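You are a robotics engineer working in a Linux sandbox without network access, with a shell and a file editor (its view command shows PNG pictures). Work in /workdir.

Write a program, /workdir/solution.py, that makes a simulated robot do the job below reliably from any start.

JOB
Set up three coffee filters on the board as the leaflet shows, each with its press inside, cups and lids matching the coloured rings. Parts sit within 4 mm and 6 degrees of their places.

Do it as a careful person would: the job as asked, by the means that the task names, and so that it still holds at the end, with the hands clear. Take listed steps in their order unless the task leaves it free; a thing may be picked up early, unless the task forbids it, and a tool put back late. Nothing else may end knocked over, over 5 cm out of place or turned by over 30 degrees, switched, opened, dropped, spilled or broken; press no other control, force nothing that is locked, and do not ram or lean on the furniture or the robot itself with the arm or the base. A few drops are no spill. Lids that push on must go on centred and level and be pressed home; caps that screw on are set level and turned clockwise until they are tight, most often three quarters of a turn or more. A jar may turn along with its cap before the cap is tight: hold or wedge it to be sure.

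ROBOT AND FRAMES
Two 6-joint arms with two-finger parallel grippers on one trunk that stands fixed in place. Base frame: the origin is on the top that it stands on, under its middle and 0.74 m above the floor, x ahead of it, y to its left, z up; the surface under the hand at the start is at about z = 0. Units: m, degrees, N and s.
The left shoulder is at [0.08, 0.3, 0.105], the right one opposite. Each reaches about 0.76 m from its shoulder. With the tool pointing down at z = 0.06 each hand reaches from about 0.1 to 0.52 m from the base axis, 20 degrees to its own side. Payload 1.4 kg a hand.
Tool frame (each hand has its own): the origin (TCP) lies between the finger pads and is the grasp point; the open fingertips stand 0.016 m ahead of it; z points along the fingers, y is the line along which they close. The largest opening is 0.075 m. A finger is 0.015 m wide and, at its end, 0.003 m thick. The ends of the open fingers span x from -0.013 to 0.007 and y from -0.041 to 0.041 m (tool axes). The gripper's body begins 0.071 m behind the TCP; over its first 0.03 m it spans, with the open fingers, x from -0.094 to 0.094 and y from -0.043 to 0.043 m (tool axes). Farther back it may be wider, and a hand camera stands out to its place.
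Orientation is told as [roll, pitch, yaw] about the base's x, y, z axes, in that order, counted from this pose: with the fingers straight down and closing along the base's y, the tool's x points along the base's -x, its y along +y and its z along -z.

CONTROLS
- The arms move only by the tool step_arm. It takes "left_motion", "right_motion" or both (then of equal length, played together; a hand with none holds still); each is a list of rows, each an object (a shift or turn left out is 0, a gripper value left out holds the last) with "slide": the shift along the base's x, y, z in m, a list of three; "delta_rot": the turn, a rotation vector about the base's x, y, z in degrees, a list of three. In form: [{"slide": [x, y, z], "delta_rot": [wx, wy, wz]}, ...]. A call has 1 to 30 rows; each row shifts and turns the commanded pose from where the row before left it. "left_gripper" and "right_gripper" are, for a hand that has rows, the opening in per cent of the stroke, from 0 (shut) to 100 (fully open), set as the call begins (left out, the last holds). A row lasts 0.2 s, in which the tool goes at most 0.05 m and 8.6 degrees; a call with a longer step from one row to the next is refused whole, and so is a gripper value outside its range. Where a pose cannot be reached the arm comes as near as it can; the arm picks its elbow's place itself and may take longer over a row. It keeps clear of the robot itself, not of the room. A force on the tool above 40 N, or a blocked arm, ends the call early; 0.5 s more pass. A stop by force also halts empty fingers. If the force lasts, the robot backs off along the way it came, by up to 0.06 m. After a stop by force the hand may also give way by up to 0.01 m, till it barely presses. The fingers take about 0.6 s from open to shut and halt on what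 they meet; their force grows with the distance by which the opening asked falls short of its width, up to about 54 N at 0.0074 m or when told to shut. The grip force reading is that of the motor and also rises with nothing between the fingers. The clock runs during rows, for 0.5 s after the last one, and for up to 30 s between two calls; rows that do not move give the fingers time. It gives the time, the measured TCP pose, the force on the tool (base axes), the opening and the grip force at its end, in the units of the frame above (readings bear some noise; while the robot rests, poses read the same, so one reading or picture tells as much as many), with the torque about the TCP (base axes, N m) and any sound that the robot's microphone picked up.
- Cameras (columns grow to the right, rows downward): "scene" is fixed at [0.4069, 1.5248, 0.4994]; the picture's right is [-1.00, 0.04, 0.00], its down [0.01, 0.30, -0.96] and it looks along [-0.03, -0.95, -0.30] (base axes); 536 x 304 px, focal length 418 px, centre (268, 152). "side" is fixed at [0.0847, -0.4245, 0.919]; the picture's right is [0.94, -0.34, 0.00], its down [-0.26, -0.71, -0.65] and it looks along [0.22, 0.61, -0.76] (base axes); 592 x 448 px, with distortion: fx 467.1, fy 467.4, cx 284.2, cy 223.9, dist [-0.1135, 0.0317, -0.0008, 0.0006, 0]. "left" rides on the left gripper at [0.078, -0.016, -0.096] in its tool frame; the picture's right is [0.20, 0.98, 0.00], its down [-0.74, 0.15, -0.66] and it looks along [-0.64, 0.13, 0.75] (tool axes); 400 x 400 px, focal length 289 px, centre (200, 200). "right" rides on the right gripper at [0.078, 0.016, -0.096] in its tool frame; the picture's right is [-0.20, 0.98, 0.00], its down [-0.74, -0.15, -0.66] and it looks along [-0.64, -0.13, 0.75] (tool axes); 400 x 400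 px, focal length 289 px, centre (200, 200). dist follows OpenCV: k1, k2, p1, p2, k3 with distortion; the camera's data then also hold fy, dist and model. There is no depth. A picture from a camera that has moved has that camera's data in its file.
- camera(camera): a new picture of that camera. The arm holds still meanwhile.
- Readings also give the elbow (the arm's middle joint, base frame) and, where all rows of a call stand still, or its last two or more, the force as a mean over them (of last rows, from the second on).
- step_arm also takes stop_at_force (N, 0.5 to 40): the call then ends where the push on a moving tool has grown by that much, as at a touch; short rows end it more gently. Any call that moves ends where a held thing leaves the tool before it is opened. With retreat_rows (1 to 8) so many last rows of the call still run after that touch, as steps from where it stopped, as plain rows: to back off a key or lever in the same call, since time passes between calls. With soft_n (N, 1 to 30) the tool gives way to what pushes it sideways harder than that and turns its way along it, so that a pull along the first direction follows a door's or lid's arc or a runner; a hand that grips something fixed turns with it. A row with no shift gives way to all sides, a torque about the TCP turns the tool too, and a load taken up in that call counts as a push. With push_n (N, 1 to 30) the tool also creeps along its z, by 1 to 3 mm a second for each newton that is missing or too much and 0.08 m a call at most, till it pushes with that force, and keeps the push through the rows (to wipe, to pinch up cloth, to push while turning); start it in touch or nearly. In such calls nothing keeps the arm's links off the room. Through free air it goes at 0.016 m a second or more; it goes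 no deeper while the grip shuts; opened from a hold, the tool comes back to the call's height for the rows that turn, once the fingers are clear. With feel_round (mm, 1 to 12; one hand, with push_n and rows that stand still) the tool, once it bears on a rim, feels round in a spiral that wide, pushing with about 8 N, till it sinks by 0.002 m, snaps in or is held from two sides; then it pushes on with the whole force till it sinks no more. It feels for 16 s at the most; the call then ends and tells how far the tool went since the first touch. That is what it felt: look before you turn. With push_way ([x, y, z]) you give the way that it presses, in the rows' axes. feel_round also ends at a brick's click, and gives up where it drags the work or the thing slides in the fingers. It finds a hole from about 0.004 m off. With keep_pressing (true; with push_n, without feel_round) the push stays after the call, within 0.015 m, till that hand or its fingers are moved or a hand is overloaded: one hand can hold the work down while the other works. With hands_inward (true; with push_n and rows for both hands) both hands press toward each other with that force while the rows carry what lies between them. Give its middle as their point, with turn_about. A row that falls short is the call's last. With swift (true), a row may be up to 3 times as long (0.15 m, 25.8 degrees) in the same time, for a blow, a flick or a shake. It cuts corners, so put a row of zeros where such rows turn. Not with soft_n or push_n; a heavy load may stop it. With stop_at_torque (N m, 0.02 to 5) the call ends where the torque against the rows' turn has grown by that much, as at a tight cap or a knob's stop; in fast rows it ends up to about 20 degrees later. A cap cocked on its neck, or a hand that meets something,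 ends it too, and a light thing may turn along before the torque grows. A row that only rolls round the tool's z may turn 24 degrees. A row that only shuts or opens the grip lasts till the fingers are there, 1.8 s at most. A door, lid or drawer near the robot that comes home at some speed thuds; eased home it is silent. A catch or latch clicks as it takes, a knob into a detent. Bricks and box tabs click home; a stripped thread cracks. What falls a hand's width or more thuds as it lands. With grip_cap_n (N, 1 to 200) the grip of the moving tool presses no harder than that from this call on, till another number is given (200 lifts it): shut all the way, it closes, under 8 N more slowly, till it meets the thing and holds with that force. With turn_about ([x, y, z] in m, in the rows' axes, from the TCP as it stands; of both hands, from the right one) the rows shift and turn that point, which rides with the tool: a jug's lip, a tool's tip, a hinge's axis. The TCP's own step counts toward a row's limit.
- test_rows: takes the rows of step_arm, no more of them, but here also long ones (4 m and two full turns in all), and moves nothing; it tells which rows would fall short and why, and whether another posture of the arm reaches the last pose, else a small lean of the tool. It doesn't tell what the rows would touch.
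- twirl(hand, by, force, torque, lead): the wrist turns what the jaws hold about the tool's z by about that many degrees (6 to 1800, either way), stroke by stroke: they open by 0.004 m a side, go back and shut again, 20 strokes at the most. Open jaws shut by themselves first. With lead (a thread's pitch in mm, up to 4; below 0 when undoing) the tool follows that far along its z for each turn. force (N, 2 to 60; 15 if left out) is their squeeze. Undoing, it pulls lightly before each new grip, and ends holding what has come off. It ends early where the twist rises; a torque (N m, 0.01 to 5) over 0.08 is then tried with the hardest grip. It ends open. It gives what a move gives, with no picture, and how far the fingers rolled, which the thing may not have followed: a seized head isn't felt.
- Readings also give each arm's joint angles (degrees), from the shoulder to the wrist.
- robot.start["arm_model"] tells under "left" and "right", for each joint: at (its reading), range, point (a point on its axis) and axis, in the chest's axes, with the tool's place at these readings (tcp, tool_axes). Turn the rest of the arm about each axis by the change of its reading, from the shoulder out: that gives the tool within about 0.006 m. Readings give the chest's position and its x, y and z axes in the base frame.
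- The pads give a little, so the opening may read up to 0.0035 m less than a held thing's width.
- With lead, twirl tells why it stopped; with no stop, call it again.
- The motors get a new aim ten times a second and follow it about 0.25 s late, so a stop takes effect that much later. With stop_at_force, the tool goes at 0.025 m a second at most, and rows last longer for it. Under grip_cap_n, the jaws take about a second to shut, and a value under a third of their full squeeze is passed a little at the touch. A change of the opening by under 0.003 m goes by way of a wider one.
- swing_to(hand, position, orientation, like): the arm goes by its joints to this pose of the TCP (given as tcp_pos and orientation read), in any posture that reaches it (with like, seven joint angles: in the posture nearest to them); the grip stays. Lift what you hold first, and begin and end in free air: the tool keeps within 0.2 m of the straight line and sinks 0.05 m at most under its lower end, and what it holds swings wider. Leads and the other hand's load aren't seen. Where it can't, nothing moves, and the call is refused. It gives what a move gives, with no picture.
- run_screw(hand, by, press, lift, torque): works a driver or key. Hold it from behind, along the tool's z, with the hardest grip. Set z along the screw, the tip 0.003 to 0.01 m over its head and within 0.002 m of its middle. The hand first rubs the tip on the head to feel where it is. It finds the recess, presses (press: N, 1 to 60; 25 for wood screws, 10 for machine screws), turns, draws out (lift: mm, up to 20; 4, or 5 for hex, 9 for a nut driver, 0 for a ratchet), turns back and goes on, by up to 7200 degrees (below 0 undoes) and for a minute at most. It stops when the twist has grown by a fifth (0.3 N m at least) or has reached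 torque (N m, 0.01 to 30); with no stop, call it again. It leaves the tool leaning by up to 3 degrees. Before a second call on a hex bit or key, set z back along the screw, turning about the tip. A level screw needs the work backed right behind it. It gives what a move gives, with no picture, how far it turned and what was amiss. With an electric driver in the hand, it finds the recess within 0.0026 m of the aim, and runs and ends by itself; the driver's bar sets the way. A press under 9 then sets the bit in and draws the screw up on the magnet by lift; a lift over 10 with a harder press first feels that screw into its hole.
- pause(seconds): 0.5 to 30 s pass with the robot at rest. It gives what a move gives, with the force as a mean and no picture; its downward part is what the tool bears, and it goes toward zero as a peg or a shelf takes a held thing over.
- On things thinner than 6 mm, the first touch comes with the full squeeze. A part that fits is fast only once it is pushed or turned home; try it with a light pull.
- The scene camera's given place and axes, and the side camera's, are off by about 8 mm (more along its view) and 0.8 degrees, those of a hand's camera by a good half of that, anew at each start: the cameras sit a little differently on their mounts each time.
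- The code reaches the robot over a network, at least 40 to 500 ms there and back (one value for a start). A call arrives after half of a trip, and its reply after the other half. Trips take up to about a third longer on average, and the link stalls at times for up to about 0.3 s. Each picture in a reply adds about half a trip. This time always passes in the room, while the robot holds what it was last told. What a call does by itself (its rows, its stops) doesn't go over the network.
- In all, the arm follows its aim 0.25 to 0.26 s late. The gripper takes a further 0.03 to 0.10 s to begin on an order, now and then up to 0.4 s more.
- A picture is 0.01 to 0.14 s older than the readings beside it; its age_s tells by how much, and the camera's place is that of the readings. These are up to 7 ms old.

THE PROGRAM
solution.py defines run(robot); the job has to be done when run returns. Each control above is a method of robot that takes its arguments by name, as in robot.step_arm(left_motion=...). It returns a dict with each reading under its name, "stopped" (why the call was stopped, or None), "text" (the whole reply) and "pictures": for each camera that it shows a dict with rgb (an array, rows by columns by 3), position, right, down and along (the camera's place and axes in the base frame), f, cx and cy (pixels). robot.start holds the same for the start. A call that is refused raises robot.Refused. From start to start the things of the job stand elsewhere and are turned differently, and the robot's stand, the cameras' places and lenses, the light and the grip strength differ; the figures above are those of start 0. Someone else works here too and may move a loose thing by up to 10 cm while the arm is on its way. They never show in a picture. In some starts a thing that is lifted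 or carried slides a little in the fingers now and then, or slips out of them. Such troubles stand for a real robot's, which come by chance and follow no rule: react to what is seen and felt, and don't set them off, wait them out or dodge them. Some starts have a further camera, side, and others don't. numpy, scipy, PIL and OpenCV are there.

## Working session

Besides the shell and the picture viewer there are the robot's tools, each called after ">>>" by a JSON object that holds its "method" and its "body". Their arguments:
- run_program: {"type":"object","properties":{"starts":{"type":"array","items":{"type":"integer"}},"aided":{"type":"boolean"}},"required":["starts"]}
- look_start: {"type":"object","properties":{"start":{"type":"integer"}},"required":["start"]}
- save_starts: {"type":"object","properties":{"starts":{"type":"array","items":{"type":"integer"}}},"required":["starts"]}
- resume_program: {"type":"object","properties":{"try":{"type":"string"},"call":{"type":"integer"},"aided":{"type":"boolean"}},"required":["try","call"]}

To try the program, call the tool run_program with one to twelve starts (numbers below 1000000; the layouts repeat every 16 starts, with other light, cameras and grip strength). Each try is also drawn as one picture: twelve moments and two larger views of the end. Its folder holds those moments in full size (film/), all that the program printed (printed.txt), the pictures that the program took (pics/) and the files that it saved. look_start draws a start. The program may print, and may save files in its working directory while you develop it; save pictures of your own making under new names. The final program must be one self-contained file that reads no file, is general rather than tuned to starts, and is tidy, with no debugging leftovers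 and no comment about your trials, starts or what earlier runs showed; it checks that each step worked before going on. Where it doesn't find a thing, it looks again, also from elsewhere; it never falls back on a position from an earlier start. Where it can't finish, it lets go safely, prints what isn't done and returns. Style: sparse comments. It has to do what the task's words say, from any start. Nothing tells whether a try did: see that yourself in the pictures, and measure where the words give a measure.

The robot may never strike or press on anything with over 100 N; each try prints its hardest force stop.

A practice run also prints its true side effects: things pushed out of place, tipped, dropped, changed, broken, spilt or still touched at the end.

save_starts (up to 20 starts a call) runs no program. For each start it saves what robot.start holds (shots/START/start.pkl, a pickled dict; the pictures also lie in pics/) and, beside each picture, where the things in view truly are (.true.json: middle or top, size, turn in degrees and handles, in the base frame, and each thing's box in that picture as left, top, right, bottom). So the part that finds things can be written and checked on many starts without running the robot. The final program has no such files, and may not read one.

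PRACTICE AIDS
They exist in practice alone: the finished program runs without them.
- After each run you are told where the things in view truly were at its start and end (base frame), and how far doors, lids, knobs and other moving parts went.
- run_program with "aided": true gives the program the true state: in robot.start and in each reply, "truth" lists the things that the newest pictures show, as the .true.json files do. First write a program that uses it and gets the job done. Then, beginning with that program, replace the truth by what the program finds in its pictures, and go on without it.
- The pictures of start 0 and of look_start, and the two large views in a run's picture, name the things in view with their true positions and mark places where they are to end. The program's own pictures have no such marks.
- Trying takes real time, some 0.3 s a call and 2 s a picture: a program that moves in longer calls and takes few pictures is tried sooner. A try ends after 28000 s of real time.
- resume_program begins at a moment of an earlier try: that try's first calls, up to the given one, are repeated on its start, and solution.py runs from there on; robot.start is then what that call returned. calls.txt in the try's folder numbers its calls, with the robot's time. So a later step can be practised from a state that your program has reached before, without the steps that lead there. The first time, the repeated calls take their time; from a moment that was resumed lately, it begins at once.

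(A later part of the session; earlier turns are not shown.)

```bash
cd /workdir && ls && wc -l src/*.py && cat dev/sum.sh && dev/sum.sh 017 200 12
```

```text
__pycache__
dev
mont.py
pics
runs
shots
solution.py
src
start0
view
  145 src/a_geom.py
  123 src/b_shapes.py
  181 src/c_vision.py
  169 src/d_world.py
  241 src/e_sight.py
  289 src/f_plan.py
  105 src/g_arm.py
  370 src/h_job.py
 1623 total
#!/bin/bash
for d in /workdir/runs/$1_*; do echo "== $(basename $d) $(tail -1 $d/notes.txt)"; grep -E "PRINT|STOP|REFUSED|unseen|Error|left.*False" $d/notes.txt | grep -v "All three" | cut -c1-${2:-130} | head -${3:-12}; done
== 017_start32 346 t564 END wall 975 cpu 89
== 017_start33 358 t584 END wall 1004 cpu 103
55 t102 PRINT the glass is not where it was
== 017_start35 347 t595 END wall 1014 cpu 98
270 t469 inspect unseen press
== 017_start36 399 t656 END wall 1122 cpu 118
== 017_start37 363 t641 END wall 1077 cpu 101
283 t506 left press [-1.4, -0.9, -0.0] False 0.0
== 017_start38 395 t650 END wall 1114 cpu 106
291 t496 left press [-0.1, 0.2, -0.0] False 0.0
300 t508 inspect unseen press
== 017_start39 372 t604 END wall 1017 cpu 98
26 t58 PRINT the glass is not where it was
== 017_start42 412 t791 END wall 1327 cpu 132
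90 t187 PRINT the glass is not where it was
== 017_start43 346 t573 END wall 1025 cpu 94
== 017_start44 413 t741 END wall 1267 cpu 118
125 t233 PRINT no posture to set the red cup down
322 t582 PRINT the red lid is not where it was
== 017_start45 97 t240 END wall 378 cpu 70
97 t240 PRINT not to be found: gold ring
97 t240 PRINT Not done: glass on the red ring, glass on the gold ring, glass on the green ring, cup on the red ring, cup on the gold ring, cup on the green ring, press on the red ring, press on the go
== 017_start46 376 t675 END wall 1164 cpu 98
114 t218 PRINT no posture to set the red cup down
114 t218 PRINT no posture to set the red cup down
114 t218 PRINT no posture to set the red cup down
114 t218 PRINT no posture to set the red cup down
230 t422 left press [-1.2, -0.2, 0.0] False 0.0
```

```bash
cd /workdir && cat src/a_geom.py src/b_shapes.py src/c_vision.py
```

```text
"""Sets up three coffee filters: glasses into the board, then cups, presses and lids.

The hand camera is the measuring tool. Outlines of the round parts are fitted in each
picture, and all fits together give the parts' places and the arm's own errors.
"""
import re

import cv2
import numpy as np
from scipy.linalg import block_diag
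from scipy.spatial import ConvexHull
from scipy.spatial.transform import Rotation

MM = 1e-3
DEG = np.pi / 180
EX, EY, UP = np.eye(3)
TOOL_DOWN = np.diag([-1.0, 1.0, -1.0])
CROSS = np.cross(np.eye(3), np.eye(3)[:, None]).reshape(3, 9)
JOINTS = [0, 1, 3, 4, 5, 6]
STROKE = 0.075


def dot(a, b):
    return np.einsum('...i,...i', a, b)


def norm(v):
    return np.sqrt(dot(v, v))


def unit(v):
    return v / (norm(v)[..., None] + 1e-12)


def skew(v):
    return (np.asarray(v) @ CROSS).reshape(np.shape(v) + (3,))


def rot(v):
    v = np.asarray(v, float)
    angle, K = norm(v)[..., None, None], skew(unit(v))
    return np.eye(3) + np.sin(angle) * K + (1 - np.cos(angle)) * K @ K


def rotvec(R):
    return Rotation.from_matrix(R).as_rotvec()


def apply(R, v):
    return (R @ np.asarray(v)[..., None])[..., 0]


def cross(a, b):
    return apply(skew(a), b)


def wrap(a):
    return (a + np.pi) % (2 * np.pi) - np.pi


def within(v, middle, reach):
    return np.clip(v, middle - reach, middle + reach)


def heading(v):
    return np.arctan2(v[..., 1], v[..., 0])


def lean(axis):
    return np.arccos(np.clip(axis[..., 2], -1, 1))


def swing(a, b):
    """The shortest turn that takes direction a to direction b."""
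    n = cross(a, b)
    return rot(unit(n) * np.arctan2(norm(n), a @ b))


def tool_axes(yaw, tilt):
    """Jaws closing level, fingers leaning by tilt toward the heading yaw."""
    yaw, tilt = np.broadcast_arrays(yaw, tilt)
    return rot(yaw[..., None] * UP) @ rot(-tilt[..., None] * EY) @ TOOL_DOWN


def read_pose(reply, hand):
    turn = Rotation.from_euler('xyz', reply[hand + '_orientation'], degrees=True)
    return np.array(reply[hand + '_tcp_pos']), turn.as_matrix() @ TOOL_DOWN


class Chain:
    """Kinematics of one arm, in batches, referred to the posture SQUARE."""
    SQUARE = np.array([0, 0, 90, 90, 90, 0]) * DEG

    def __init__(self, start, hand):
        model, chest = start['arm_model'][hand], np.array(start['chest position'])
        self.limits = np.array(model['range'])[JOINTS] * DEG
        self.at = np.array(model['at'])[JOINTS] * DEG
        self.points = np.array(model['point'])[JOINTS] + chest
        self.axes = unit(np.array(model['axis'])[JOINTS])
        self.tcp, self.R = np.array(model['tcp']) + chest, np.array(model['tool_axes']).T
        self.tcp, _, self.points, axes = self.forward(self.SQUARE)
        self.at, self.axes, self.R = self.SQUARE, axes.round(), TOOL_DOWN
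        self.foot = self.points[0] * [1, 1, 0]
        self.points[:, 1] = self.foot[1]
        self.wrist = np.r_[self.points[5, :2], self.points[4, 2]]

    def forward(self, q):
        """Tool place and axes, and each joint's point and axis."""
        q = np.asarray(q)
        R, t = np.broadcast_to(np.eye(3), q.shape[:-1] + (3, 3)), np.zeros(q.shape[:-1] + (3,))
        points, axes = [], []
        for i, (point, axis) in enumerate(zip(self.points, self.axes)):
            points.append(R @ point + t)
            axes.append(R @ axis)
            R = R @ rot((q[..., i, None] - self.at[i]) * axis)
            t = points[-1] - R @ point
        return R @ self.tcp + t, R @ self.R, np.stack(points, -2), np.stack(axes, -2)

    def inverse(self, p, R):
        """Joint angles, and a margin that shrinks to 0 as the elbow gets too straight to steer."""
        D = R @ self.R.T
        w = p + D @ (self.wrist - self.tcp) - self.foot
        M = rot(-heading(w)[..., None] * UP) @ D
        pitch = np.arctan2(M[..., 0, 2], M[..., 2, 2])
        side = np.arcsin(np.clip(-M[..., 1, 2], -1, 1))
        roll = np.arctan2(M[..., 1, 0], M[..., 1, 1])

        def plane(v):
            return v[..., 2] + 1j * v[..., 0]

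        shoulder, elbow, knuckle = self.points[1:4]
        upper, fore = plane(elbow - shoulder), plane(knuckle - elbow)
        goal = (w[..., 2] + 1j * norm(w[..., :2]) - plane(shoulder - self.foot)
                + plane(knuckle - self.wrist) * np.exp(1j * pitch))
        cos = (abs(goal) ** 2 - abs(upper) ** 2 - abs(fore) ** 2) / (2 * abs(upper * fore))
        bend = np.arccos(np.clip(cos, -1, 1))
        d3 = bend - np.angle(fore / upper)
        d2 = np.angle(goal / (upper + fore * np.exp(1j * d3)))
        q = self.at + np.stack([heading(w) * self.axes[0, 2], d2, d3, pitch - d2 - d3,
                                side * self.axes[4, 0], roll * self.axes[5, 2]], -1)
        return q, (bend - 14 * DEG) / 3.5

    def room(self, q):
        return np.minimum(q - self.limits[:, 0], self.limits[:, 1] - q).min(-1)


class Shape:
    """A part that is round about its upright axis, given as (radius, height) in mm.

    profile runs from the middle of the foot outward and up. marks are further visible
    circles, with a band's width (0: a change of colour). bulk is a set of cylinders (radius,
    bottom, top) that holds the part, and main is the circle by which it is found.
    """

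    def __init__(self, profile=(), marks=(), bulk=(), main=None):
        self.profile = np.reshape(profile, (-1, 2)) * MM
        self.marks = np.reshape(marks, (-1, 3)) * MM
        self.bulk = np.reshape(bulk, (-1, 3)) * MM
        self.main = np.array(main) * MM
        self.radius, self.height = np.vstack([self.profile, self.marks[:, :2]]).max(0)

    def outline(self, away, high, scale):
        """Edge points for an eye at (away, 0, high): place, tangent, line width, circle."""
        rows = []

        def add(r, z, a, tangent, width, circle):
            X = np.stack(np.broadcast_arrays(r * np.cos(a), r * np.sin(a), z), -1)
            rows.append(np.c_[X, np.broadcast_to(tangent, X.shape), np.tile([width, circle], (len(X), 1))])

        def around(r):
            n = int(np.clip(2 * np.pi * r * scale / 3.5, 6, 90))
            a = (np.arange(n) + 0.5) * 2 * np.pi / n
            return a, np.c_[-np.sin(a), np.cos(a), 0 * a]

        r, z = self.profile.T
        dr, dz = np.diff(r), np.diff(z)
        swell, base = dz * away, dz * r[:-1] + dr * (high - z[:-1])
        for k in range(len(dr)):
            if k and dr[k - 1] * dz[k] > dz[k - 1] * dr[k]:
                a, t = around(r[k])
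                rim = (swell[k] * np.cos(a) > base[k]) != (swell[k - 1] * np.cos(a) > base[k - 1])
                add(r[k], z[k], a[rim], t[rim], 0, k)
            n = int(np.hypot(dr[k], dz[k] * away / np.hypot(away, high)) * scale / 4)
            if n and swell[k] > abs(base[k]):
                s = (np.arange(n) + 0.5) / n
                for a in np.arccos(base[k] / swell[k]) * np.array([-1, 1]):
                    t = [dr[k] * np.cos(a), dr[k] * np.sin(a), dz[k]]
                    add(r[k] + s * dr[k], z[k] + s * dz[k], a, unit(np.array(t)), 0, 20 + k)
        if rows:
            edges = np.vstack(rows)
            rows = [edges[~self.blocks(edges[:, :3], np.array([away, 0, high]), 2.5 * MM)]]
        for k, (radius, level, width) in enumerate(self.marks):
            add(radius, level, *around(radius), width, 40 + k)
        return np.vstack(rows)

    def blocks(self, X, eye, skin=0):
        """Which lines of sight from the points X to the eye pass through the part."""
        if not len(self.profile):
            return np.zeros(len(X), bool)
        r, z = self.profile[:-1].T
        dr, dz = np.diff(self.profile, axis=0).T
        dz = np.where(abs(dz) < 1e-5, 1e-5, dz)
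        d = unit(eye - X)
        r0, r1 = r + (X[:, 2:] - z) * dr / dz, d[:, 2:] * dr / dz
        a = dot(d[:, :2], d[:, :2])[:, None] - r1 ** 2
        b = dot(X[:, :2], d[:, :2])[:, None] - r0 * r1
        square = b * b - a * (dot(X[:, :2], X[:, :2])[:, None] - r0 ** 2)
        t = (-b + np.sqrt(abs(square)) * np.array([-1, 1])[:, None, None]) / (a + 1e-15)
        s = (X[:, 2:] + t * d[:, 2:] - z) / dz
        hit = (square > 0) & (s >= 0) & (s <= 1) & (t > skin) & (t < norm(eye - X)[:, None])
        return hit.any((0, 2))


SHAPES = {
    'ring': Shape(marks=[(36, 31.1, 0), (29.75, 31.1, 0)], main=(36, 31)),
    'glass': Shape([(0, 1), (25.1, 1), (29.6, 74)], [(28.4, 73.7, 2.4), (23.2, 21, 0)],
                   bulk=[(30, 0, 75)], main=(28.4, 73.7)),
    'cup': Shape([(0, 0), (24, 0), (24, 5.3), (37.6, 5.3), (38.9, 8.5), (28.1, 8.5), (28, 57), (27.4, 57.3),
                  (26.6, 22), (0, 22)], bulk=[(39, 0, 10), (29, 0, 58)], main=(27.6, 57.2)),
    'press': Shape([(0, 1.4), (24.2, 1.4), (24.25, 3), (3.4, 3), (3.4, 16.2), (6.5, 16.2), (6.3, 27.4), (0, 27.4)],
                   bulk=[(25, 0, 3), (7, 0, 28)], main=(24.25, 2.5)),
    'lid': Shape([(0, 0), (23.2, 0), (23.2, 7.2), (29.6, 7.2), (29.55, 8.1), (22, 11.5), (12, 14.2), (7, 15),
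                  (6.95, 27.2), (0, 27.2)], bulk=[(30, 0, 10), (20, 0, 15), (8, 0, 28)], main=(29.6, 7.7)),
}
COLOURS = ('red', 'gold', 'green')
BOARD = np.array([0.165, 0.056, 0.031])

# Sections of a finger from its tip back: tool z, tool x of its far edge, thickness.
FINGER = np.array([(15.2, -5, 2.5), (-12, -29, 7.5), (-25, -41, 12.7), (-62, -62, 29)]) * MM
FINGER_EDGE = 6.5 * MM
# Its outline for the hand camera, with y counted from the pad.
FINGER_OUTLINE = np.array([(-41, 1.76, -25.1), (-21.6, 0.2, -4.1), (-5.1, 0, 14.9), (5.75, 0, 15),
                           (6.5, 2.54, 15.15), (6.5, 7.45, -12), (6.7, 12.66, -25.1)]) * MM
PALM = np.array([(-0.094, 0.002), (-0.08, 0.08), (-0.12, -0.067)])


def corners(spans):
    return np.stack(np.meshgrid(*spans), -1).reshape(-1, 3)


def hand_hulls(width):
    """The fingers and the palm as convex bodies in the tool frame."""
    bodies = [corners(PALM)]
    for side in (-1, 1):
        for piece in (FINGER[:2], FINGER[1:]):
            bodies.append([(x, side * (width / 2 + y), z) for z, far, thick in piece
                           for x in (FINGER_EDGE, far) for y in (0, thick)])
    return [ConvexHull(body).equations for body in bodies]


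def hull_blocks(planes, X, eye, margin):
    near = planes[:, :3] @ eye + planes[:, 3] - margin
    far = X @ planes[:, :3].T + planes[:, 3] - margin
    t = near / (near - far + 1e-15)
    enter = np.where(near > 0, np.where(far > 0, 2, t), 0).max(1)
    leave = np.where((near <= 0) & (far > 0), t, 1).min(1)
    return enter < leave


def finger_outline(width):
    points, tangents = [], []
    for side in (-1, 1):
        line = (FINGER_OUTLINE + EY * width / 2) * [1, side, 1]
        for a, b, n in zip(line, line[1:], (7, 8, 6, 3, 12, 8)):
            points.append(a + np.linspace(0.18, 0.82, n)[:, None] * (b - a))
            tangents += [unit(b - a)] * n
    return np.vstack(points), np.array(tangents)


class Picture:
    """One picture of a hand camera; eye and axes are the camera's estimated pose."""

    def __init__(self, data):
        self.f, self.centre = data['f'], np.array([data['cx'], data['cy']]) - 0.5
        rgb = np.asarray(data['rgb'], np.float32)
        self.size = np.array(rgb.shape[1::-1])
        gain = np.clip(200 / np.percentile(rgb.max(2), 85), 0.8, 2.0)
        self.rgb = cv2.GaussianBlur(rgb * np.float32(gain), (0, 0), 0.6)
        energy, _ = grain(self.rgb, 1.0, 1)
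        self.floor = 6 + 3 * float(np.percentile(energy, 40))
        self.fine = grain(self.rgb, 0.8, self.floor)[1]
        self.coarse = grain(self.rgb, 1.6, self.floor)[1]
        high, low = self.rgb.max(2), self.rgb.min(2)
        self.table = np.median(self.rgb[(high >= 0.7 * np.percentile(high, 85)) & (low >= 0.55 * high)], 0)
        self.eye, self.axes = np.zeros(3), np.eye(3)

    def project(self, X):
        Y = (X - self.eye) @ self.axes
        return Y[..., :2] / np.maximum(Y[..., 2:], 0.01) * self.f + self.centre, Y

    def inside(self, X, border=4):
        uv, Y = self.project(X)
        return (Y[..., 2] > 0.03) & ((uv > border) & (uv < self.size - 1 - border)).all(-1)

    def sample(self, uv, image=None):
        maps = uv.reshape(-1, *uv.shape[-2:]).astype(np.float32)
        values = cv2.remap(self.rgb if image is None else image, maps, None,
                           cv2.INTER_CUBIC if image is None else cv2.INTER_LINEAR,
                           borderMode=cv2.BORDER_REPLICATE)
        return values.reshape(*uv.shape[:-1], -1)

    def geometry(self, X, tangent):
        """Pixels, edge normals, and how each pixel moves with its point."""
        uv, Y = self.project(X)
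        depth = np.maximum(Y[:, 2], 0.01)[:, None, None]
        flow = (self.axes.T[:2] - Y[:, :2, None] / depth * self.axes[:, 2]) * self.f / depth
        return uv, unit(apply(flow, tangent))[:, ::-1] * [1, -1], flow

    def agreement(self, uv, normal, field):
        """From 1 where an edge runs as expected to -1 where one runs across."""
        twice = np.c_[normal[:, 0] ** 2 - normal[:, 1] ** 2, 2 * normal[:, 0] * normal[:, 1]]
        return dot(self.sample(uv, field), twice)

    def edges(self, uv, normal, widths, reach):
        """Offset along each normal to the likeliest edge or band, and its weight."""
        offsets = np.arange(-reach - 1, reach + 1.01, 0.5)
        half = np.where(widths > 0, np.maximum(widths / 2, 1.0), 0)[:, None]

        def slope(shift):
            points = uv[:, None] + normal[:, None] * (offsets + shift)[..., None]
            return self.sample(points + normal[:, None] / 2) - self.sample(points - normal[:, None] / 2)

        strength = np.sqrt(np.maximum(dot(slope(half), slope(-half)) * np.where(half > 0, -1, 1), 0))
        before, here, after = strength[:, :-2], strength[:, 1:-1], strength[:, 2:]
        peak = (here >= after) & (here > before)
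        best = np.argmax(peak * np.sqrt(here) * np.exp(-0.5 * (offsets[1:-1] / reach) ** 2), 1)
        a, b, c, found = (v[np.arange(len(uv)), best] for v in (before, here, after, peak))
        offset = offsets[1:-1][best] + found * 0.25 * (a - c) / np.minimum(a - 2 * b + c, -1e-6)
        along = np.mean([self.agreement(uv + normal * (offset[:, None] + s), normal, self.fine) for s in (half, -half)], 0)
        return offset, found * np.clip(along / 0.6, 0, 1) * np.clip(b / np.sqrt(self.floor) - 0.7, 0, 1)


def grain(rgb, blur, floor):
    """Edge energy, and edge direction as a doubled angle that fades below the floor."""
    gx, gy = cv2.Sobel(rgb, -1, 1, 0) / 8, cv2.Sobel(rgb, -1, 0, 1) / 8
    xx, xy, yy = (cv2.GaussianBlur(dot(a, b), (0, 0), blur) for a, b in ((gx, gx), (gx, gy), (gy, gy)))
    return xx + yy, np.dstack([xx - yy, 2 * xy]) / (xx + yy + np.float32(floor))[..., None]


def axis_of(pose):
    """A part's pose is the middle of its foot, and x and y of its axis."""
    return np.r_[pose[3:5], np.sqrt(max(1 - pose[3:5] @ pose[3:5], 0.01))]


def frame_of(pose, toward=EX):
    z = axis_of(pose)
    y = unit(cross(z, toward + 1e-9))
    return np.array([cross(y, z), y, z]).T


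class Outline:
    """The edge points of a part that a picture should show."""

    def __init__(self, pic, shape, pose, hidden):
        sight = pic.eye - pose[:3]
        R = frame_of(pose, sight)
        self.scale = pic.f / norm(sight - R[:, 2] * shape.height / 2)
        rows = shape.outline(sight @ R[:, 0], sight @ R[:, 2], self.scale)
        X = pose[:3] + rows[:, :3] @ R.T
        seen = pic.inside(X)
        if seen.any():
            seen[seen] = ~hidden(X[seen])
        self.share, rows = seen.mean(), rows[seen]
        self.X, self.tangent = X[seen], rows[:, 3:6] @ R.T
        self.uv, self.normal, flow = pic.geometry(self.X, self.tangent)
        arm = self.X - pose[:3]
        turn = -skew(arm) @ skew(R[:, 2])[:, :2]
        self.flow = np.concatenate([flow, flow @ turn], 2)
        self.jacobian = (self.normal[:, None] @ self.flow)[:, 0]
        radial = unit(arm - np.outer(arm @ R[:, 2], R[:, 2]))
        self.swell = np.c_[dot(self.jacobian[:, :3], radial), self.jacobian[:, :3] @ R[:, 2]]
        self.widths, self.circle = rows[:, 6] * abs(self.swell[:, 0]), rows[:, 7]


def search(pic, uv, normal, flow, spread):
    """The change of pose, within what is plausible, that lays an outline best on edges."""
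    root = np.linalg.cholesky(spread)
    _, size, ways = np.linalg.svd((normal[:, None] @ flow)[:, 0] @ root, full_matrices=False)
    size, pitch = size / np.sqrt(len(uv)) + 1e-9, 0.9
    while np.prod(2 * (3.2 * size // pitch) + 1) > 12000:
        pitch *= 1.15
    ticks = [np.arange(-(3.2 * s // pitch), 3.2 * s // pitch + 1) * pitch / s for s in size]
    grid = np.stack(np.meshgrid(*ticks), -1).reshape(-1, len(size))
    grid = grid[norm(grid) < 3.8]
    steps = grid @ ways @ root.T
    some = slice(None, None, len(uv) // 70 + 1)
    moved = uv[some] + np.tensordot(steps, flow[some], (1, 2))
    score = pic.agreement(moved, normal[some], pic.coarse).mean(1)
    return steps[np.argmax(score - 0.006 * dot(grid, grid))]


def settle(jacobian, offset, weight, known, error, tolerance):
    """Robust least squares against a prior; gives the step and the final weights."""
    step = np.zeros(len(known))
    for _ in range(4):
        w = weight / (1 + ((offset - jacobian @ step) / tolerance) ** 2) ** 2 / 0.5 ** 2
        step = np.linalg.solve(jacobian.T * w @ jacobian + known, jacobian.T @ (w * offset) - known @ error)
    return step, w


def whitened(information, pull):
    """Rows and values of unit-noise measurements that hold the same information."""
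    size, ways = np.linalg.eigh(information)
    ways, size = ways[:, size > 1e-3], np.sqrt(size[size > 1e-3])
    return ways.T * size[:, None], ways.T @ pull / size


class Fit:
    """A part's pose as one picture shows it, starting from a guess with its covariance."""

    def __init__(self, pic, shape, guess, spread, hidden, hunt=True):
        self.pose, self.quality, self.support = guess.copy(), 0.0, 0.0
        line = Outline(pic, shape, guess, hidden)
        self.share = line.share
        if len(line.uv) < 12:
            return
        if hunt:
            self.pose += search(pic, line.uv, line.normal, line.flow, spread)
        known = np.linalg.inv(spread)
        for reach in (3.5, 2.5, 2.0, 1.5):
            line = Outline(pic, shape, self.pose, hidden)
            if len(line.uv) < 12:
                return
            tolerance = 0.8 + 0.3 * MM * line.scale
            offset, weight = pic.edges(line.uv, line.normal, line.widths, reach)
            step, w = settle(line.jacobian, offset, weight, known, self.pose - guess, tolerance * reach / 1.5)
            self.pose += step
        offset = offset - line.jacobian @ step
        good = weight * (abs(offset) < tolerance)
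        self.share, self.quality, self.support = line.share, good.mean(), good.sum()
        self.dbg = line, offset, weight, good

        # Each circle may be a little off in radius and height, and the whole in place.
        blur = np.hypot(0.15 * MM, 0.2 / line.scale)
        own = line.circle[:, None] == np.unique(line.circle)
        slack = np.c_[(own[:, :, None] * line.swell[:, None]).reshape(len(own), -1) * blur,
                      line.jacobian * [blur, blur, blur, 0.3 * DEG, 0.3 * DEG]]
        A = np.c_[line.jacobian, slack]
        H, b = A.T * w @ A, A.T @ (w * offset)
        K = np.linalg.solve(H[5:, 5:] + np.eye(len(H) - 5), H[5:, :5])
        self.rows, self.values = whitened(H[:5, :5] - H[:5, 5:] @ K, b[:5] - K.T @ b[5:])
        self.place, self.axis = (self.pose[:3] - pic.eye) @ pic.axes, axis_of(self.pose) @ pic.axes

    def sound(self):
        return self.quality > 0.6 and self.support > 25

    def pose_in(self, pic):
        return np.r_[pic.eye + pic.axes @ self.place, (pic.axes @ self.axis)[:2]]
```

```bash
cd /workdir && cat src/d_world.py src/e_sight.py
```

```text
class Thing:
    def __init__(self, kind, colour, at):
        self.kind, self.colour, self.shape = kind, colour, SHAPES[kind]
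        self.slot = slice(at, at + 5)
        self.found, self.base = False, None
        self.hits = self.misses = 0

    def __str__(self):
        return f'{self.colour} {self.kind}' if self.colour else self.kind

    def root(self):
        return self.base.root() if self.base else self


class World:
    """A Kalman filter over the arm's errors, the camera's mount and the things' poses."""
    OFFSET, STAND, MOUNT, SAG, PLAY, REST = (slice(*s) for s in ((0, 6), (6, 12), (12, 18), (18, 24), (24, 30), (30, 36)))
    PRIOR = np.r_[[2 * DEG] * 6, [2 * MM] * 3, [0.7 * DEG] * 3, [4 * MM] * 3, [0.35 * DEG] * 3,
                  np.array([0.01, 0.7, 0.7, 2, 2, 2]) * DEG, [0.1 * DEG] * 6, [0.6 * MM] * 3, [0.12 * DEG] * 3]
    STANDING = np.array([20 * MM, 20 * MM, 0.15 * MM, 0.1 * DEG, 0.1 * DEG])

    def __init__(self, chain, hand):
        self.chain = chain
        side = 1 if hand == 'left' else -1
        along, right = unit(np.array([-0.643, side * 0.133, 0.754])), np.array([side * 0.2025, 0.979, 0])
        down = unit(cross(along, right))
        self.lens, self.lens_axes = np.array([0.0782, -side * 0.0162, -0.0964]), np.array([cross(down, along), down, along]).T
        self.things = [Thing(kind, colour if kind in ('ring', 'cup', 'lid') else None, 36 + 15 * i + 5 * k)
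                       for i, kind in enumerate(SHAPES) for k, colour in enumerate(COLOURS)]
        self.x = np.zeros(36 + 5 * len(self.things))
        self.P = np.diag(np.r_[self.PRIOR, np.tile(self.STANDING, len(self.things))] ** 2)
        self.q, self.way, self.mount_known = np.zeros(6), np.zeros(6), False

    def pose(self, thing):
        return self.x[thing.slot].copy()

    def place(self, thing):
        return self.pose(thing)[:3]

    def of_kind(self, kind):
        return [t for t in self.things if t.kind == kind]

    def stacked(self, ring, kind):
        return next((t for t in self.of_kind(kind) if t.root() is ring), None)

    def put(self, thing, pose, sigma):
        """Forgets what was known of a thing and gives it a new pose."""
        s = thing.slot
        self.P[s] = self.P[:, s] = 0
        self.x[s], thing.found, thing.misses = pose, True, 0
        self.loosen(thing, sigma)

    def loosen(self, thing, sigma):
        self.P[thing.slot, thing.slot] += np.diag(np.square(sigma))

    def moments(self, q):
        """The weight that each joint carries, roughly, in kg m."""
        p, _, points, axes = self.chain.forward(q)
        masses = ((0.8, points[..., 2, :], 2), (1.2, points[..., 3, :], 3), (1.0, (p + 2 * points[..., 5, :]) / 3, 6))
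        return sum(m * dot(axes, cross(c[..., None, :] - points, -UP)) * (np.arange(6) < n) for m, c, n in masses)

    def bend(self, q, way):
        return self.x[self.OFFSET] + self.x[self.SAG] * self.moments(q) + self.x[self.PLAY] * way

    def tool(self, q, way=0):
        """Where the tool and the joints truly are at the joint readings q."""
        p, R, points, axes = self.chain.forward(q + self.bend(q, way))
        foot, stand, rest = self.chain.foot, self.x[self.STAND], self.x[self.REST]
        B = rot(stand[3:])
        p, points = ((v - foot) @ B.T + foot + stand[:3] + rest[:3] for v in (p, points))
        return p, rot(rest[3:]) @ B @ R, points, axes @ B.T

    def joints(self, p, R, way=0):
        """The joint readings that truly put the tool at a pose, and their room to the limits."""
        foot, stand, rest = self.chain.foot, self.x[self.STAND], self.x[self.REST]
        B = rot(stand[3:])
        q, stretch = self.chain.inverse((p - foot - stand[:3] - rest[:3]) @ B + foot, (rot(rest[3:]) @ B).T @ R)
        q = q - self.bend(q, way)
        return q, np.minimum(self.chain.room(q), stretch)

    def mount(self):
        mount = self.x[self.MOUNT]
        return self.lens + mount[:3], rot(mount[3:]) @ self.lens_axes

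    def advance(self, q, way):
        """What the model doesn't explain fades and arises anew as the arm moves."""
        keep = 0.96 * np.exp(-norm(q - self.q) / (30 * DEG))
        s, self.q, self.way = self.REST, q, way
        self.x[s] *= keep
        self.P[s] *= keep
        self.P[:, s] *= keep
        self.P[s, s] += np.diag(self.PRIOR[s] ** 2) * (1 - keep ** 2)

    def aim(self, pic):
        """Sets the picture's pose, and gives its derivative (shift, turn) by the state."""
        p, R, points, axes = self.tool(self.q, self.way)
        lens, lens_axes = self.mount()
        pic.eye, pic.axes = p + R @ lens, R @ lens_axes

        def about(point):
            return np.block([[np.eye(3), -skew(pic.eye - point)], [np.zeros((3, 3)), np.eye(3)]])

        J = np.zeros((6, len(self.x)))
        J[:, self.OFFSET] = joints = np.c_[cross(axes, pic.eye - points), axes].T
        J[:, self.SAG], J[:, self.PLAY] = joints * self.moments(self.q), joints * self.way
        J[:, self.STAND], J[:, self.REST], J[:, self.MOUNT] = about(self.chain.foot), about(p), block_diag(R, R)
        return J

    def apparent(self, pic, thing, pose):
        """How the pose at which a thing appears in the picture depends on the state."""
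        J = self.aim(pic)
        H = np.r_[-J[:3] + skew(pose[:3] - pic.eye) @ J[3:], (skew(axis_of(pose)) @ J[3:])[:2]]
        if thing:
            H[:, thing.slot] = np.eye(5)
        return H

    def spread(self, pic, thing):
        H = self.apparent(pic, thing, self.pose(thing))
        return H @ self.P @ H.T

    def update(self, measure, gate=np.inf):
        """measure() gives rows and misfits of unit noise; it is linearised twice."""
        before = self.x.copy()
        for _ in range(2):
            H, misfit = measure()
            misfit = misfit + H @ (self.x - before)
            S = H @ self.P @ H.T + np.eye(len(H))
            if misfit @ np.linalg.solve(S, misfit) > gate:
                self.x = before
                return False
            gain = np.linalg.solve(S, H @ self.P).T
            self.x = before + gain @ misfit
        self.P = self.P - gain @ S @ gain.T
        self.P = (self.P + self.P.T) / 2
        return True

    def absorb(self, pic, thing, fit, gate=30):
        def measure():
            H = self.apparent(pic, thing, self.pose(thing))
            return fit.rows @ H, fit.values + fit.rows @ (fit.pose_in(pic) - self.pose(thing))

        taken = self.update(measure, gate)
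        self.aim(pic)
        return taken

    def find_fingers(self, pic, width):
        """Measures the camera's mount by the outline of the open fingers."""
        X, tangent = finger_outline(width)
        s, before = self.MOUNT, self.x.copy()
        spread = self.P[s, s] + np.diag([0.3 * MM] * 3 + [0.05 * DEG] * 3) ** 2
        for reach in (0, 4, 3, 2, 1.5, 1.5):
            pic.eye, pic.axes = self.mount()
            uv, normal, flow = pic.geometry(X, tangent)
            flow = np.concatenate([-flow, flow @ skew(X - pic.eye)], 2)
            if not reach:
                self.x[s] += search(pic, uv, normal, flow, spread)
                continue
            J = (normal[:, None] @ flow)[:, 0]
            offset, weight = pic.edges(uv, normal, np.zeros(len(uv)), reach)
            step, w = settle(J, offset, weight, np.linalg.inv(spread), (self.x - before)[s], reach)
            self.x[s] += step
        offset, found, self.x = offset - J @ step, self.x[s].copy(), before
        if np.mean(weight * (abs(offset) < 1.2)) > 0.7:
            rows, values = whitened(J.T * w @ J / 4, J.T @ (w * offset) / 4)
            H = np.zeros((len(rows), len(self.x)))
            H[:, s] = rows
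            self.mount_known = self.update(lambda: (H, values + rows @ (found - self.x[s])), 40)


def circles(pic, shape, blocked):
    """Places on the table where the picture shows the main circle of a shape."""
    (radius, level), pitch, half = shape.main, 1.6 * MM, 270
    along = pic.axes[:, 2]
    middle = pic.eye + unit(along * [1, 1, 0]) * min(0.3, (pic.eye[2] - level) * np.tan(lean(-along)))
    origin = np.r_[middle[:2] - half * pitch, level]
    K = np.array([[pic.f, 0, pic.centre[0]], [0, pic.f, pic.centre[1]], [0, 0, 1]])
    warp = K @ pic.axes.T @ np.c_[EX * pitch, EY * pitch, origin - pic.eye]
    flat, free = (cv2.warpPerspective(image, warp, (2 * half, 2 * half), flags=cv2.INTER_LINEAR | cv2.WARP_INVERSE_MAP)
                  for image in (pic.rgb, np.float32(~blocked)))
    field = grain(flat, 1.0, pic.floor)[1] * cv2.erode(free, np.ones((5, 5)))[..., None]
    n = int(radius / pitch) + 3
    x, y = np.meshgrid(np.arange(-n, n + 1), np.arange(-n, n + 1))
    band, angle = np.exp(-0.5 * ((np.hypot(x, y) - radius / pitch) / 0.8) ** 2), 2 * np.arctan2(y, x)
    kernel = np.dstack([band * np.cos(angle), band * np.sin(angle)]) / band.sum()
    score = np.pad(cv2.matchTemplate(field, np.float32(kernel), cv2.TM_CCORR), n)
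    rows, cols = np.nonzero((score >= cv2.dilate(score, np.ones((9, 9)))) & (score > 0.4))
    order = np.argsort(-score[rows, cols])[:14]
    return [np.r_[origin[:2] + pitch * np.array([cols[i], rows[i]]), 0] for i in order]


def tint(pic, shape, pose, hidden, radius, level):
    """Hue, saturation and brightness round a circle of a part; the table counts as grey."""
    a = np.linspace(0, 2 * np.pi, 32, endpoint=False)
    R, ring = frame_of(pose), np.c_[radius * np.cos(a), radius * np.sin(a), np.full(32, level)] * MM
    X = pose[:3] + ring @ R.T
    own = shape.blocks(ring, (pic.eye - pose[:3]) @ R, 2.5 * MM) & (shape is not SHAPES['glass'])
    X = X[pic.inside(X) & ~own & ~hidden(X)]
    if len(X) < 4:
        return None
    rgb = np.maximum(pic.sample(pic.project(X)[0]), 1) / pic.table
    hue, saturation, value = cv2.cvtColor(np.float32(rgb)[None], cv2.COLOR_RGB2HSV)[0].T
    rich = saturation >= np.median(saturation)
    return np.median((hue[rich] + 60) % 360 - 60), np.median(saturation[rich]), np.median(value)


def identify(pic, kind, pose, hidden):
    """The colour of what has been fitted: '' if it has none, None if it isn't of that kind."""
    def at(*circle):
        return tint(pic, SHAPES[kind], pose, hidden, *circle)

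    body = at(*{'ring': (32.8, 31), 'glass': (14, 22), 'cup': (34, 9), 'press': (16, 3), 'lid': (20, 12.5)}[kind])
    if body is None:
        return None
    hue, saturation, value = body
    if kind == 'glass':
        return '' if saturation < 0.4 and value > 0.5 else None
    if kind == 'press':
        return '' if value > 0.5 and (saturation < 0.05 or saturation < 0.4 and hue > 130) else None
    dark = at(*{'ring': (43, 31), 'cup': (12, 58), 'lid': (3, 28.2)}[kind])
    if saturation < 0.3 or hue > 200 or dark is None or dark[2] > 0.9:
        return None
    return COLOURS[int(np.searchsorted([22, 85], hue))]


class Sight:
    """Keeps the world up to date from pictures."""

    def __init__(self, world):
        self.world, self.held, self.grip = world, None, None
        self.pic, self.hulls, self.seen = None, [], {}

    def board(self):
        """The middle of the board's foot and its axes; y points away from the robot."""
        rings = [self.world.place(t) for t in self.world.of_kind('ring') if t.found]
        if len(rings) < 3:
            return None
        middle = np.mean(rings, 0)
        along = unit(max((a - b for a in rings for b in rings), key=norm) * [1, 1, 0])
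        along *= np.sign(cross(UP, along) @ (middle - self.world.chain.foot))
        return middle, np.array([along, cross(UP, along), UP]).T

    def hand_blocks(self, X, hulls):
        lens, lens_axes = self.world.mount()
        local = (X - self.pic.eye) @ self.pic.axes @ lens_axes.T + lens
        return np.any([hull_blocks(planes, local, lens, 1.0 * MM) for planes in hulls], 0)

    def hand_mask(self, hulls):
        pic = self.pic
        uv = np.stack(np.meshgrid(*(np.arange(2, n, 4) for n in pic.size)), -1)
        rays = np.dstack([(uv - pic.centre) / pic.f, np.ones(uv.shape[:2])]).reshape(-1, 3)
        return self.hand_blocks(pic.eye + rays @ pic.axes.T, hulls).reshape(uv.shape[:2]).repeat(4, 0).repeat(4, 1)

    def hider(self, skip=None):
        """A test for points that the hand, the board or another thing hides."""
        def hidden(X):
            eye, out = self.pic.eye, self.hand_blocks(X, self.hulls)
            toward = unit(X.mean(0) - eye)
            for thing in self.world.things:
                pose = self.world.pose(thing)
                if thing.found and thing is not skip and norm(cross(pose[:3] + 0.03 * UP - eye, toward)) < 0.1:
                    R = frame_of(pose)
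                    out |= thing.shape.blocks((X - pose[:3]) @ R, (eye - pose[:3]) @ R)
            board = self.board()
            if board and not (skip and skip.kind == 'ring'):
                planes = np.c_[np.r_[np.eye(3), -np.eye(3)], -np.r_[BOARD, BOARD]]
                out |= hull_blocks(planes, (X - board[0]) @ board[1], (eye - board[0]) @ board[1], 0)
            return out
        return hidden

    def take(self, data, q, way, width):
        self.pic, self.hulls, self.seen = Picture(data), hand_hulls(width), {}
        self.log = []
        if width > STROKE - 4 * MM and not self.world.mount_known:
            self.world.find_fingers(self.pic, width)
        self.world.advance(q, way)
        self.world.aim(self.pic)

    def fit(self, thing, slack):
        spread = self.world.spread(self.pic, thing) + np.diag(np.square(slack))
        return Fit(self.pic, thing.shape, self.world.pose(thing), spread, self.hider(thing))

    def track(self):
        """Measures every known thing in view, and counts a miss for each that is gone."""
        world, pic = self.world, self.pic
        covered = [t.base for t in world.things if t.kind == 'cup']
        ahead = [t for t in world.things if t.found and t is not self.held and t not in covered
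                 and pic.inside(world.place(t) + t.shape.main[1] * UP, -60) and norm(world.place(t) - pic.eye) < 0.7]
        doubtful = {}
        for thing in sorted(ahead, key=lambda t: (t.colour is None, norm(world.place(t) - pic.eye))):
            fit = self.fit(thing, [1.2 * MM, 1.2 * MM, 0.5 * MM, 0.3 * DEG, 0.3 * DEG])
            self.log.append((thing, fit))
            if fit.sound() and (thing.kind != 'glass' or fit.share > 0.5):
                (self.seen if world.absorb(pic, thing, fit) else doubtful)[thing] = fit
            elif fit.share > 0.7 and fit.quality < 0.3:
                thing.misses += 1
        for thing, fit in doubtful.items():
            if (fit.quality > 0.7 and fit.share > 0.68) if thing.kind == 'glass' else fit.quality > 0.8:
                world.loosen(thing, [3 * MM, 3 * MM] + ([1 * MM, 1.5 * DEG, 1.5 * DEG] if thing.base else [0, 0, 0]))
                if world.absorb(pic, thing, fit):
                    self.seen[thing] = fit
        for thing in list(self.seen):
            thing.hits, thing.misses = thing.hits + 1, 0
            if not thing.base and any(t.kind == thing.kind and t is not thing and t.found and t.hits >= thing.hits
                                      and norm(world.place(t) - world.place(thing)) < 0.02 for t in self.seen):
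                thing.found = False
                del self.seen[thing]
        if self.held:
            world.x[self.held.slot] = self.carried_pose()

    def sightings(self, kinds):
        """Unexplained parts on the table in the picture, the best first."""
        pic, hidden, blocked, found = self.pic, self.hider(), self.hand_mask(self.hulls), []
        for kind in kinds:
            for place in circles(pic, SHAPES[kind], blocked):
                if not self.plausible(place):
                    continue
                sight = place - pic.eye
                spread = block_diag((2 * MM) ** 2 * np.eye(3) + 0.02 ** 2 * np.outer(sight, sight), np.eye(2) * (3 * DEG) ** 2)
                fit = Fit(pic, SHAPES[kind], np.r_[place, 0, 0], spread, hidden)
                if fit.sound() and fit.share > 0.65 and fit.quality > (0.68 if kind == 'glass' else 0.8):
                    colour = identify(pic, kind, fit.pose, hidden)
                    self.log.append(((kind, colour), fit))
                    if colour is not None:
                        found.append((kind, colour or None, place, fit))
        return sorted(found, key=lambda f: (f[0] == 'press', -f[3].quality * f[3].support ** 0.3))

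    def plausible(self, place):
        """Parts stand within reach, off the leaflet and apart from what is known."""
        return (self.workspace(place) and norm(place - self.pic.eye) < 0.75
                and all(norm((place - self.world.place(t))[:2]) > (0.045 if t in self.seen else 0.025)
                        for t in self.world.things if t.found and not t.misses))

    def workspace(self, X):
        board, reach = self.board(), norm((X - self.world.chain.foot)[..., :2])
        inside = (reach < 0.82) & (reach > 0.05) & (norm(X[..., :2]) > 0.06)
        return inside & ((X - board[0]) @ board[1][:, 1] < 0.16) if board else inside

    def discover(self, kinds):
        """Gives each unexplained part in view to the thing that it most likely is."""
        world = self.world
        for kind, colour, place, fit in self.sightings(kinds):
            place = fit.pose_in(self.pic)[:3]
            place = (place - (place - self.pic.eye) * place[2] / (place - self.pic.eye)[2]) * [1, 1, 0]
            open_slots = [t for t in world.of_kind(kind) if t.colour == colour and t not in self.seen
                          and t is not self.held and t.base is None and (not t.found or t.misses)]
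            if not open_slots or not self.plausible(place):
                continue
            thing = min(open_slots, key=lambda t: norm(world.place(t) - place) if t.found else 0.12)
            before, old = (world.x.copy(), world.P.copy(), thing.found, thing.misses), world.place(thing)
            world.put(thing, np.r_[place, 0, 0], world.STANDING * [5, 5, 1, 1, 1])
            if world.absorb(self.pic, thing, fit, 20):
                thing.hits, self.seen[thing] = 1, fit
                for rider in world.things:
                    if rider.base and rider.root() is thing:
                        world.put(rider, world.pose(rider) + np.r_[world.place(thing) - old, 0, 0], world.STANDING + 1 * MM)
            else:
                world.x, world.P, thing.found, thing.misses = before
                world.aim(self.pic)

    def seize(self, part, q, way):
        """From now on the part rides with the camera; the jaws have centred it."""
        world = self.world
        p, R = world.tool(q, way)[:2]
        lens, lens_axes = world.mount()
        pose = world.pose(part)
        foot = (pose[:3] - p) @ R
        foot[1] *= 0.3
        self.held, self.grip, part.base = part, ((foot - lens) @ lens_axes, axis_of(pose) @ R @ lens_axes), None

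    def in_tool(self):
        """The held part's foot and axis in the tool frame."""
        lens, lens_axes = self.world.mount()
        return lens + lens_axes @ self.grip[0], lens_axes @ self.grip[1]

    def carried_pose(self):
        return np.r_[self.pic.eye + self.pic.axes @ self.grip[0], (self.pic.axes @ self.grip[1])[:2]]

    def watch_grip(self):
        """Measures how the held part sits; it may have slid along the pads or turned between them."""
        pic, part = self.pic, self.held
        guess, R = self.carried_pose(), pic.axes @ self.world.mount()[1].T
        level, hidden = GRASPS[part.kind].level, self.hider(part)
        pivot = guess[:3] + level * axis_of(guess)

        def attempt(angle, slip, twist):
            axis = rot(angle * R[:, 1]) @ axis_of(guess)
            turn = np.r_[cross(R[:, 1], -axis * level), cross(R[:, 1], axis)[:2]]
            ways = np.array([np.r_[R[:, 0], 0, 0] * slip, np.r_[R[:, 2], 0, 0] * slip, turn * twist])
            spread = ways.T @ ways + np.diag([0.7 * MM] * 3 + [0.7 * DEG] * 2) ** 2
            return Fit(pic, part.shape, np.r_[pivot - level * axis, axis[:2]], spread, hidden)

        fit = attempt(0, 0.7 * MM, 1 * DEG)
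        if fit.share > 0.5 and fit.quality < (0.72 if part.kind == 'glass' else 0.85):
            other = max((attempt(angle * DEG, 4 * MM, 4 * DEG) for angle in range(-48, 49, 8)),
                        key=lambda f: f.quality * min(f.share, 0.7))
            fit = other if other.sound() and other.quality > fit.quality + 0.05 else fit
        self.log.append((part, fit))
        if fit.sound():
            self.grip, self.seen[part] = (fit.place, fit.axis), fit
        self.world.x[part.slot] = self.carried_pose()

    def let_go(self, pose, doubt, base):
        part, self.held = self.held, None
        self.world.put(part, pose, [doubt, doubt] + ([1.2 * MM, 1.5 * DEG, 1.5 * DEG] if base else [*World.STANDING[2:]]))
        part.base = base
        while base and base.base:
            self.world.loosen(base, [0.5 * MM, 0.5 * MM, 0, 0, 0])
            base = base.base
```

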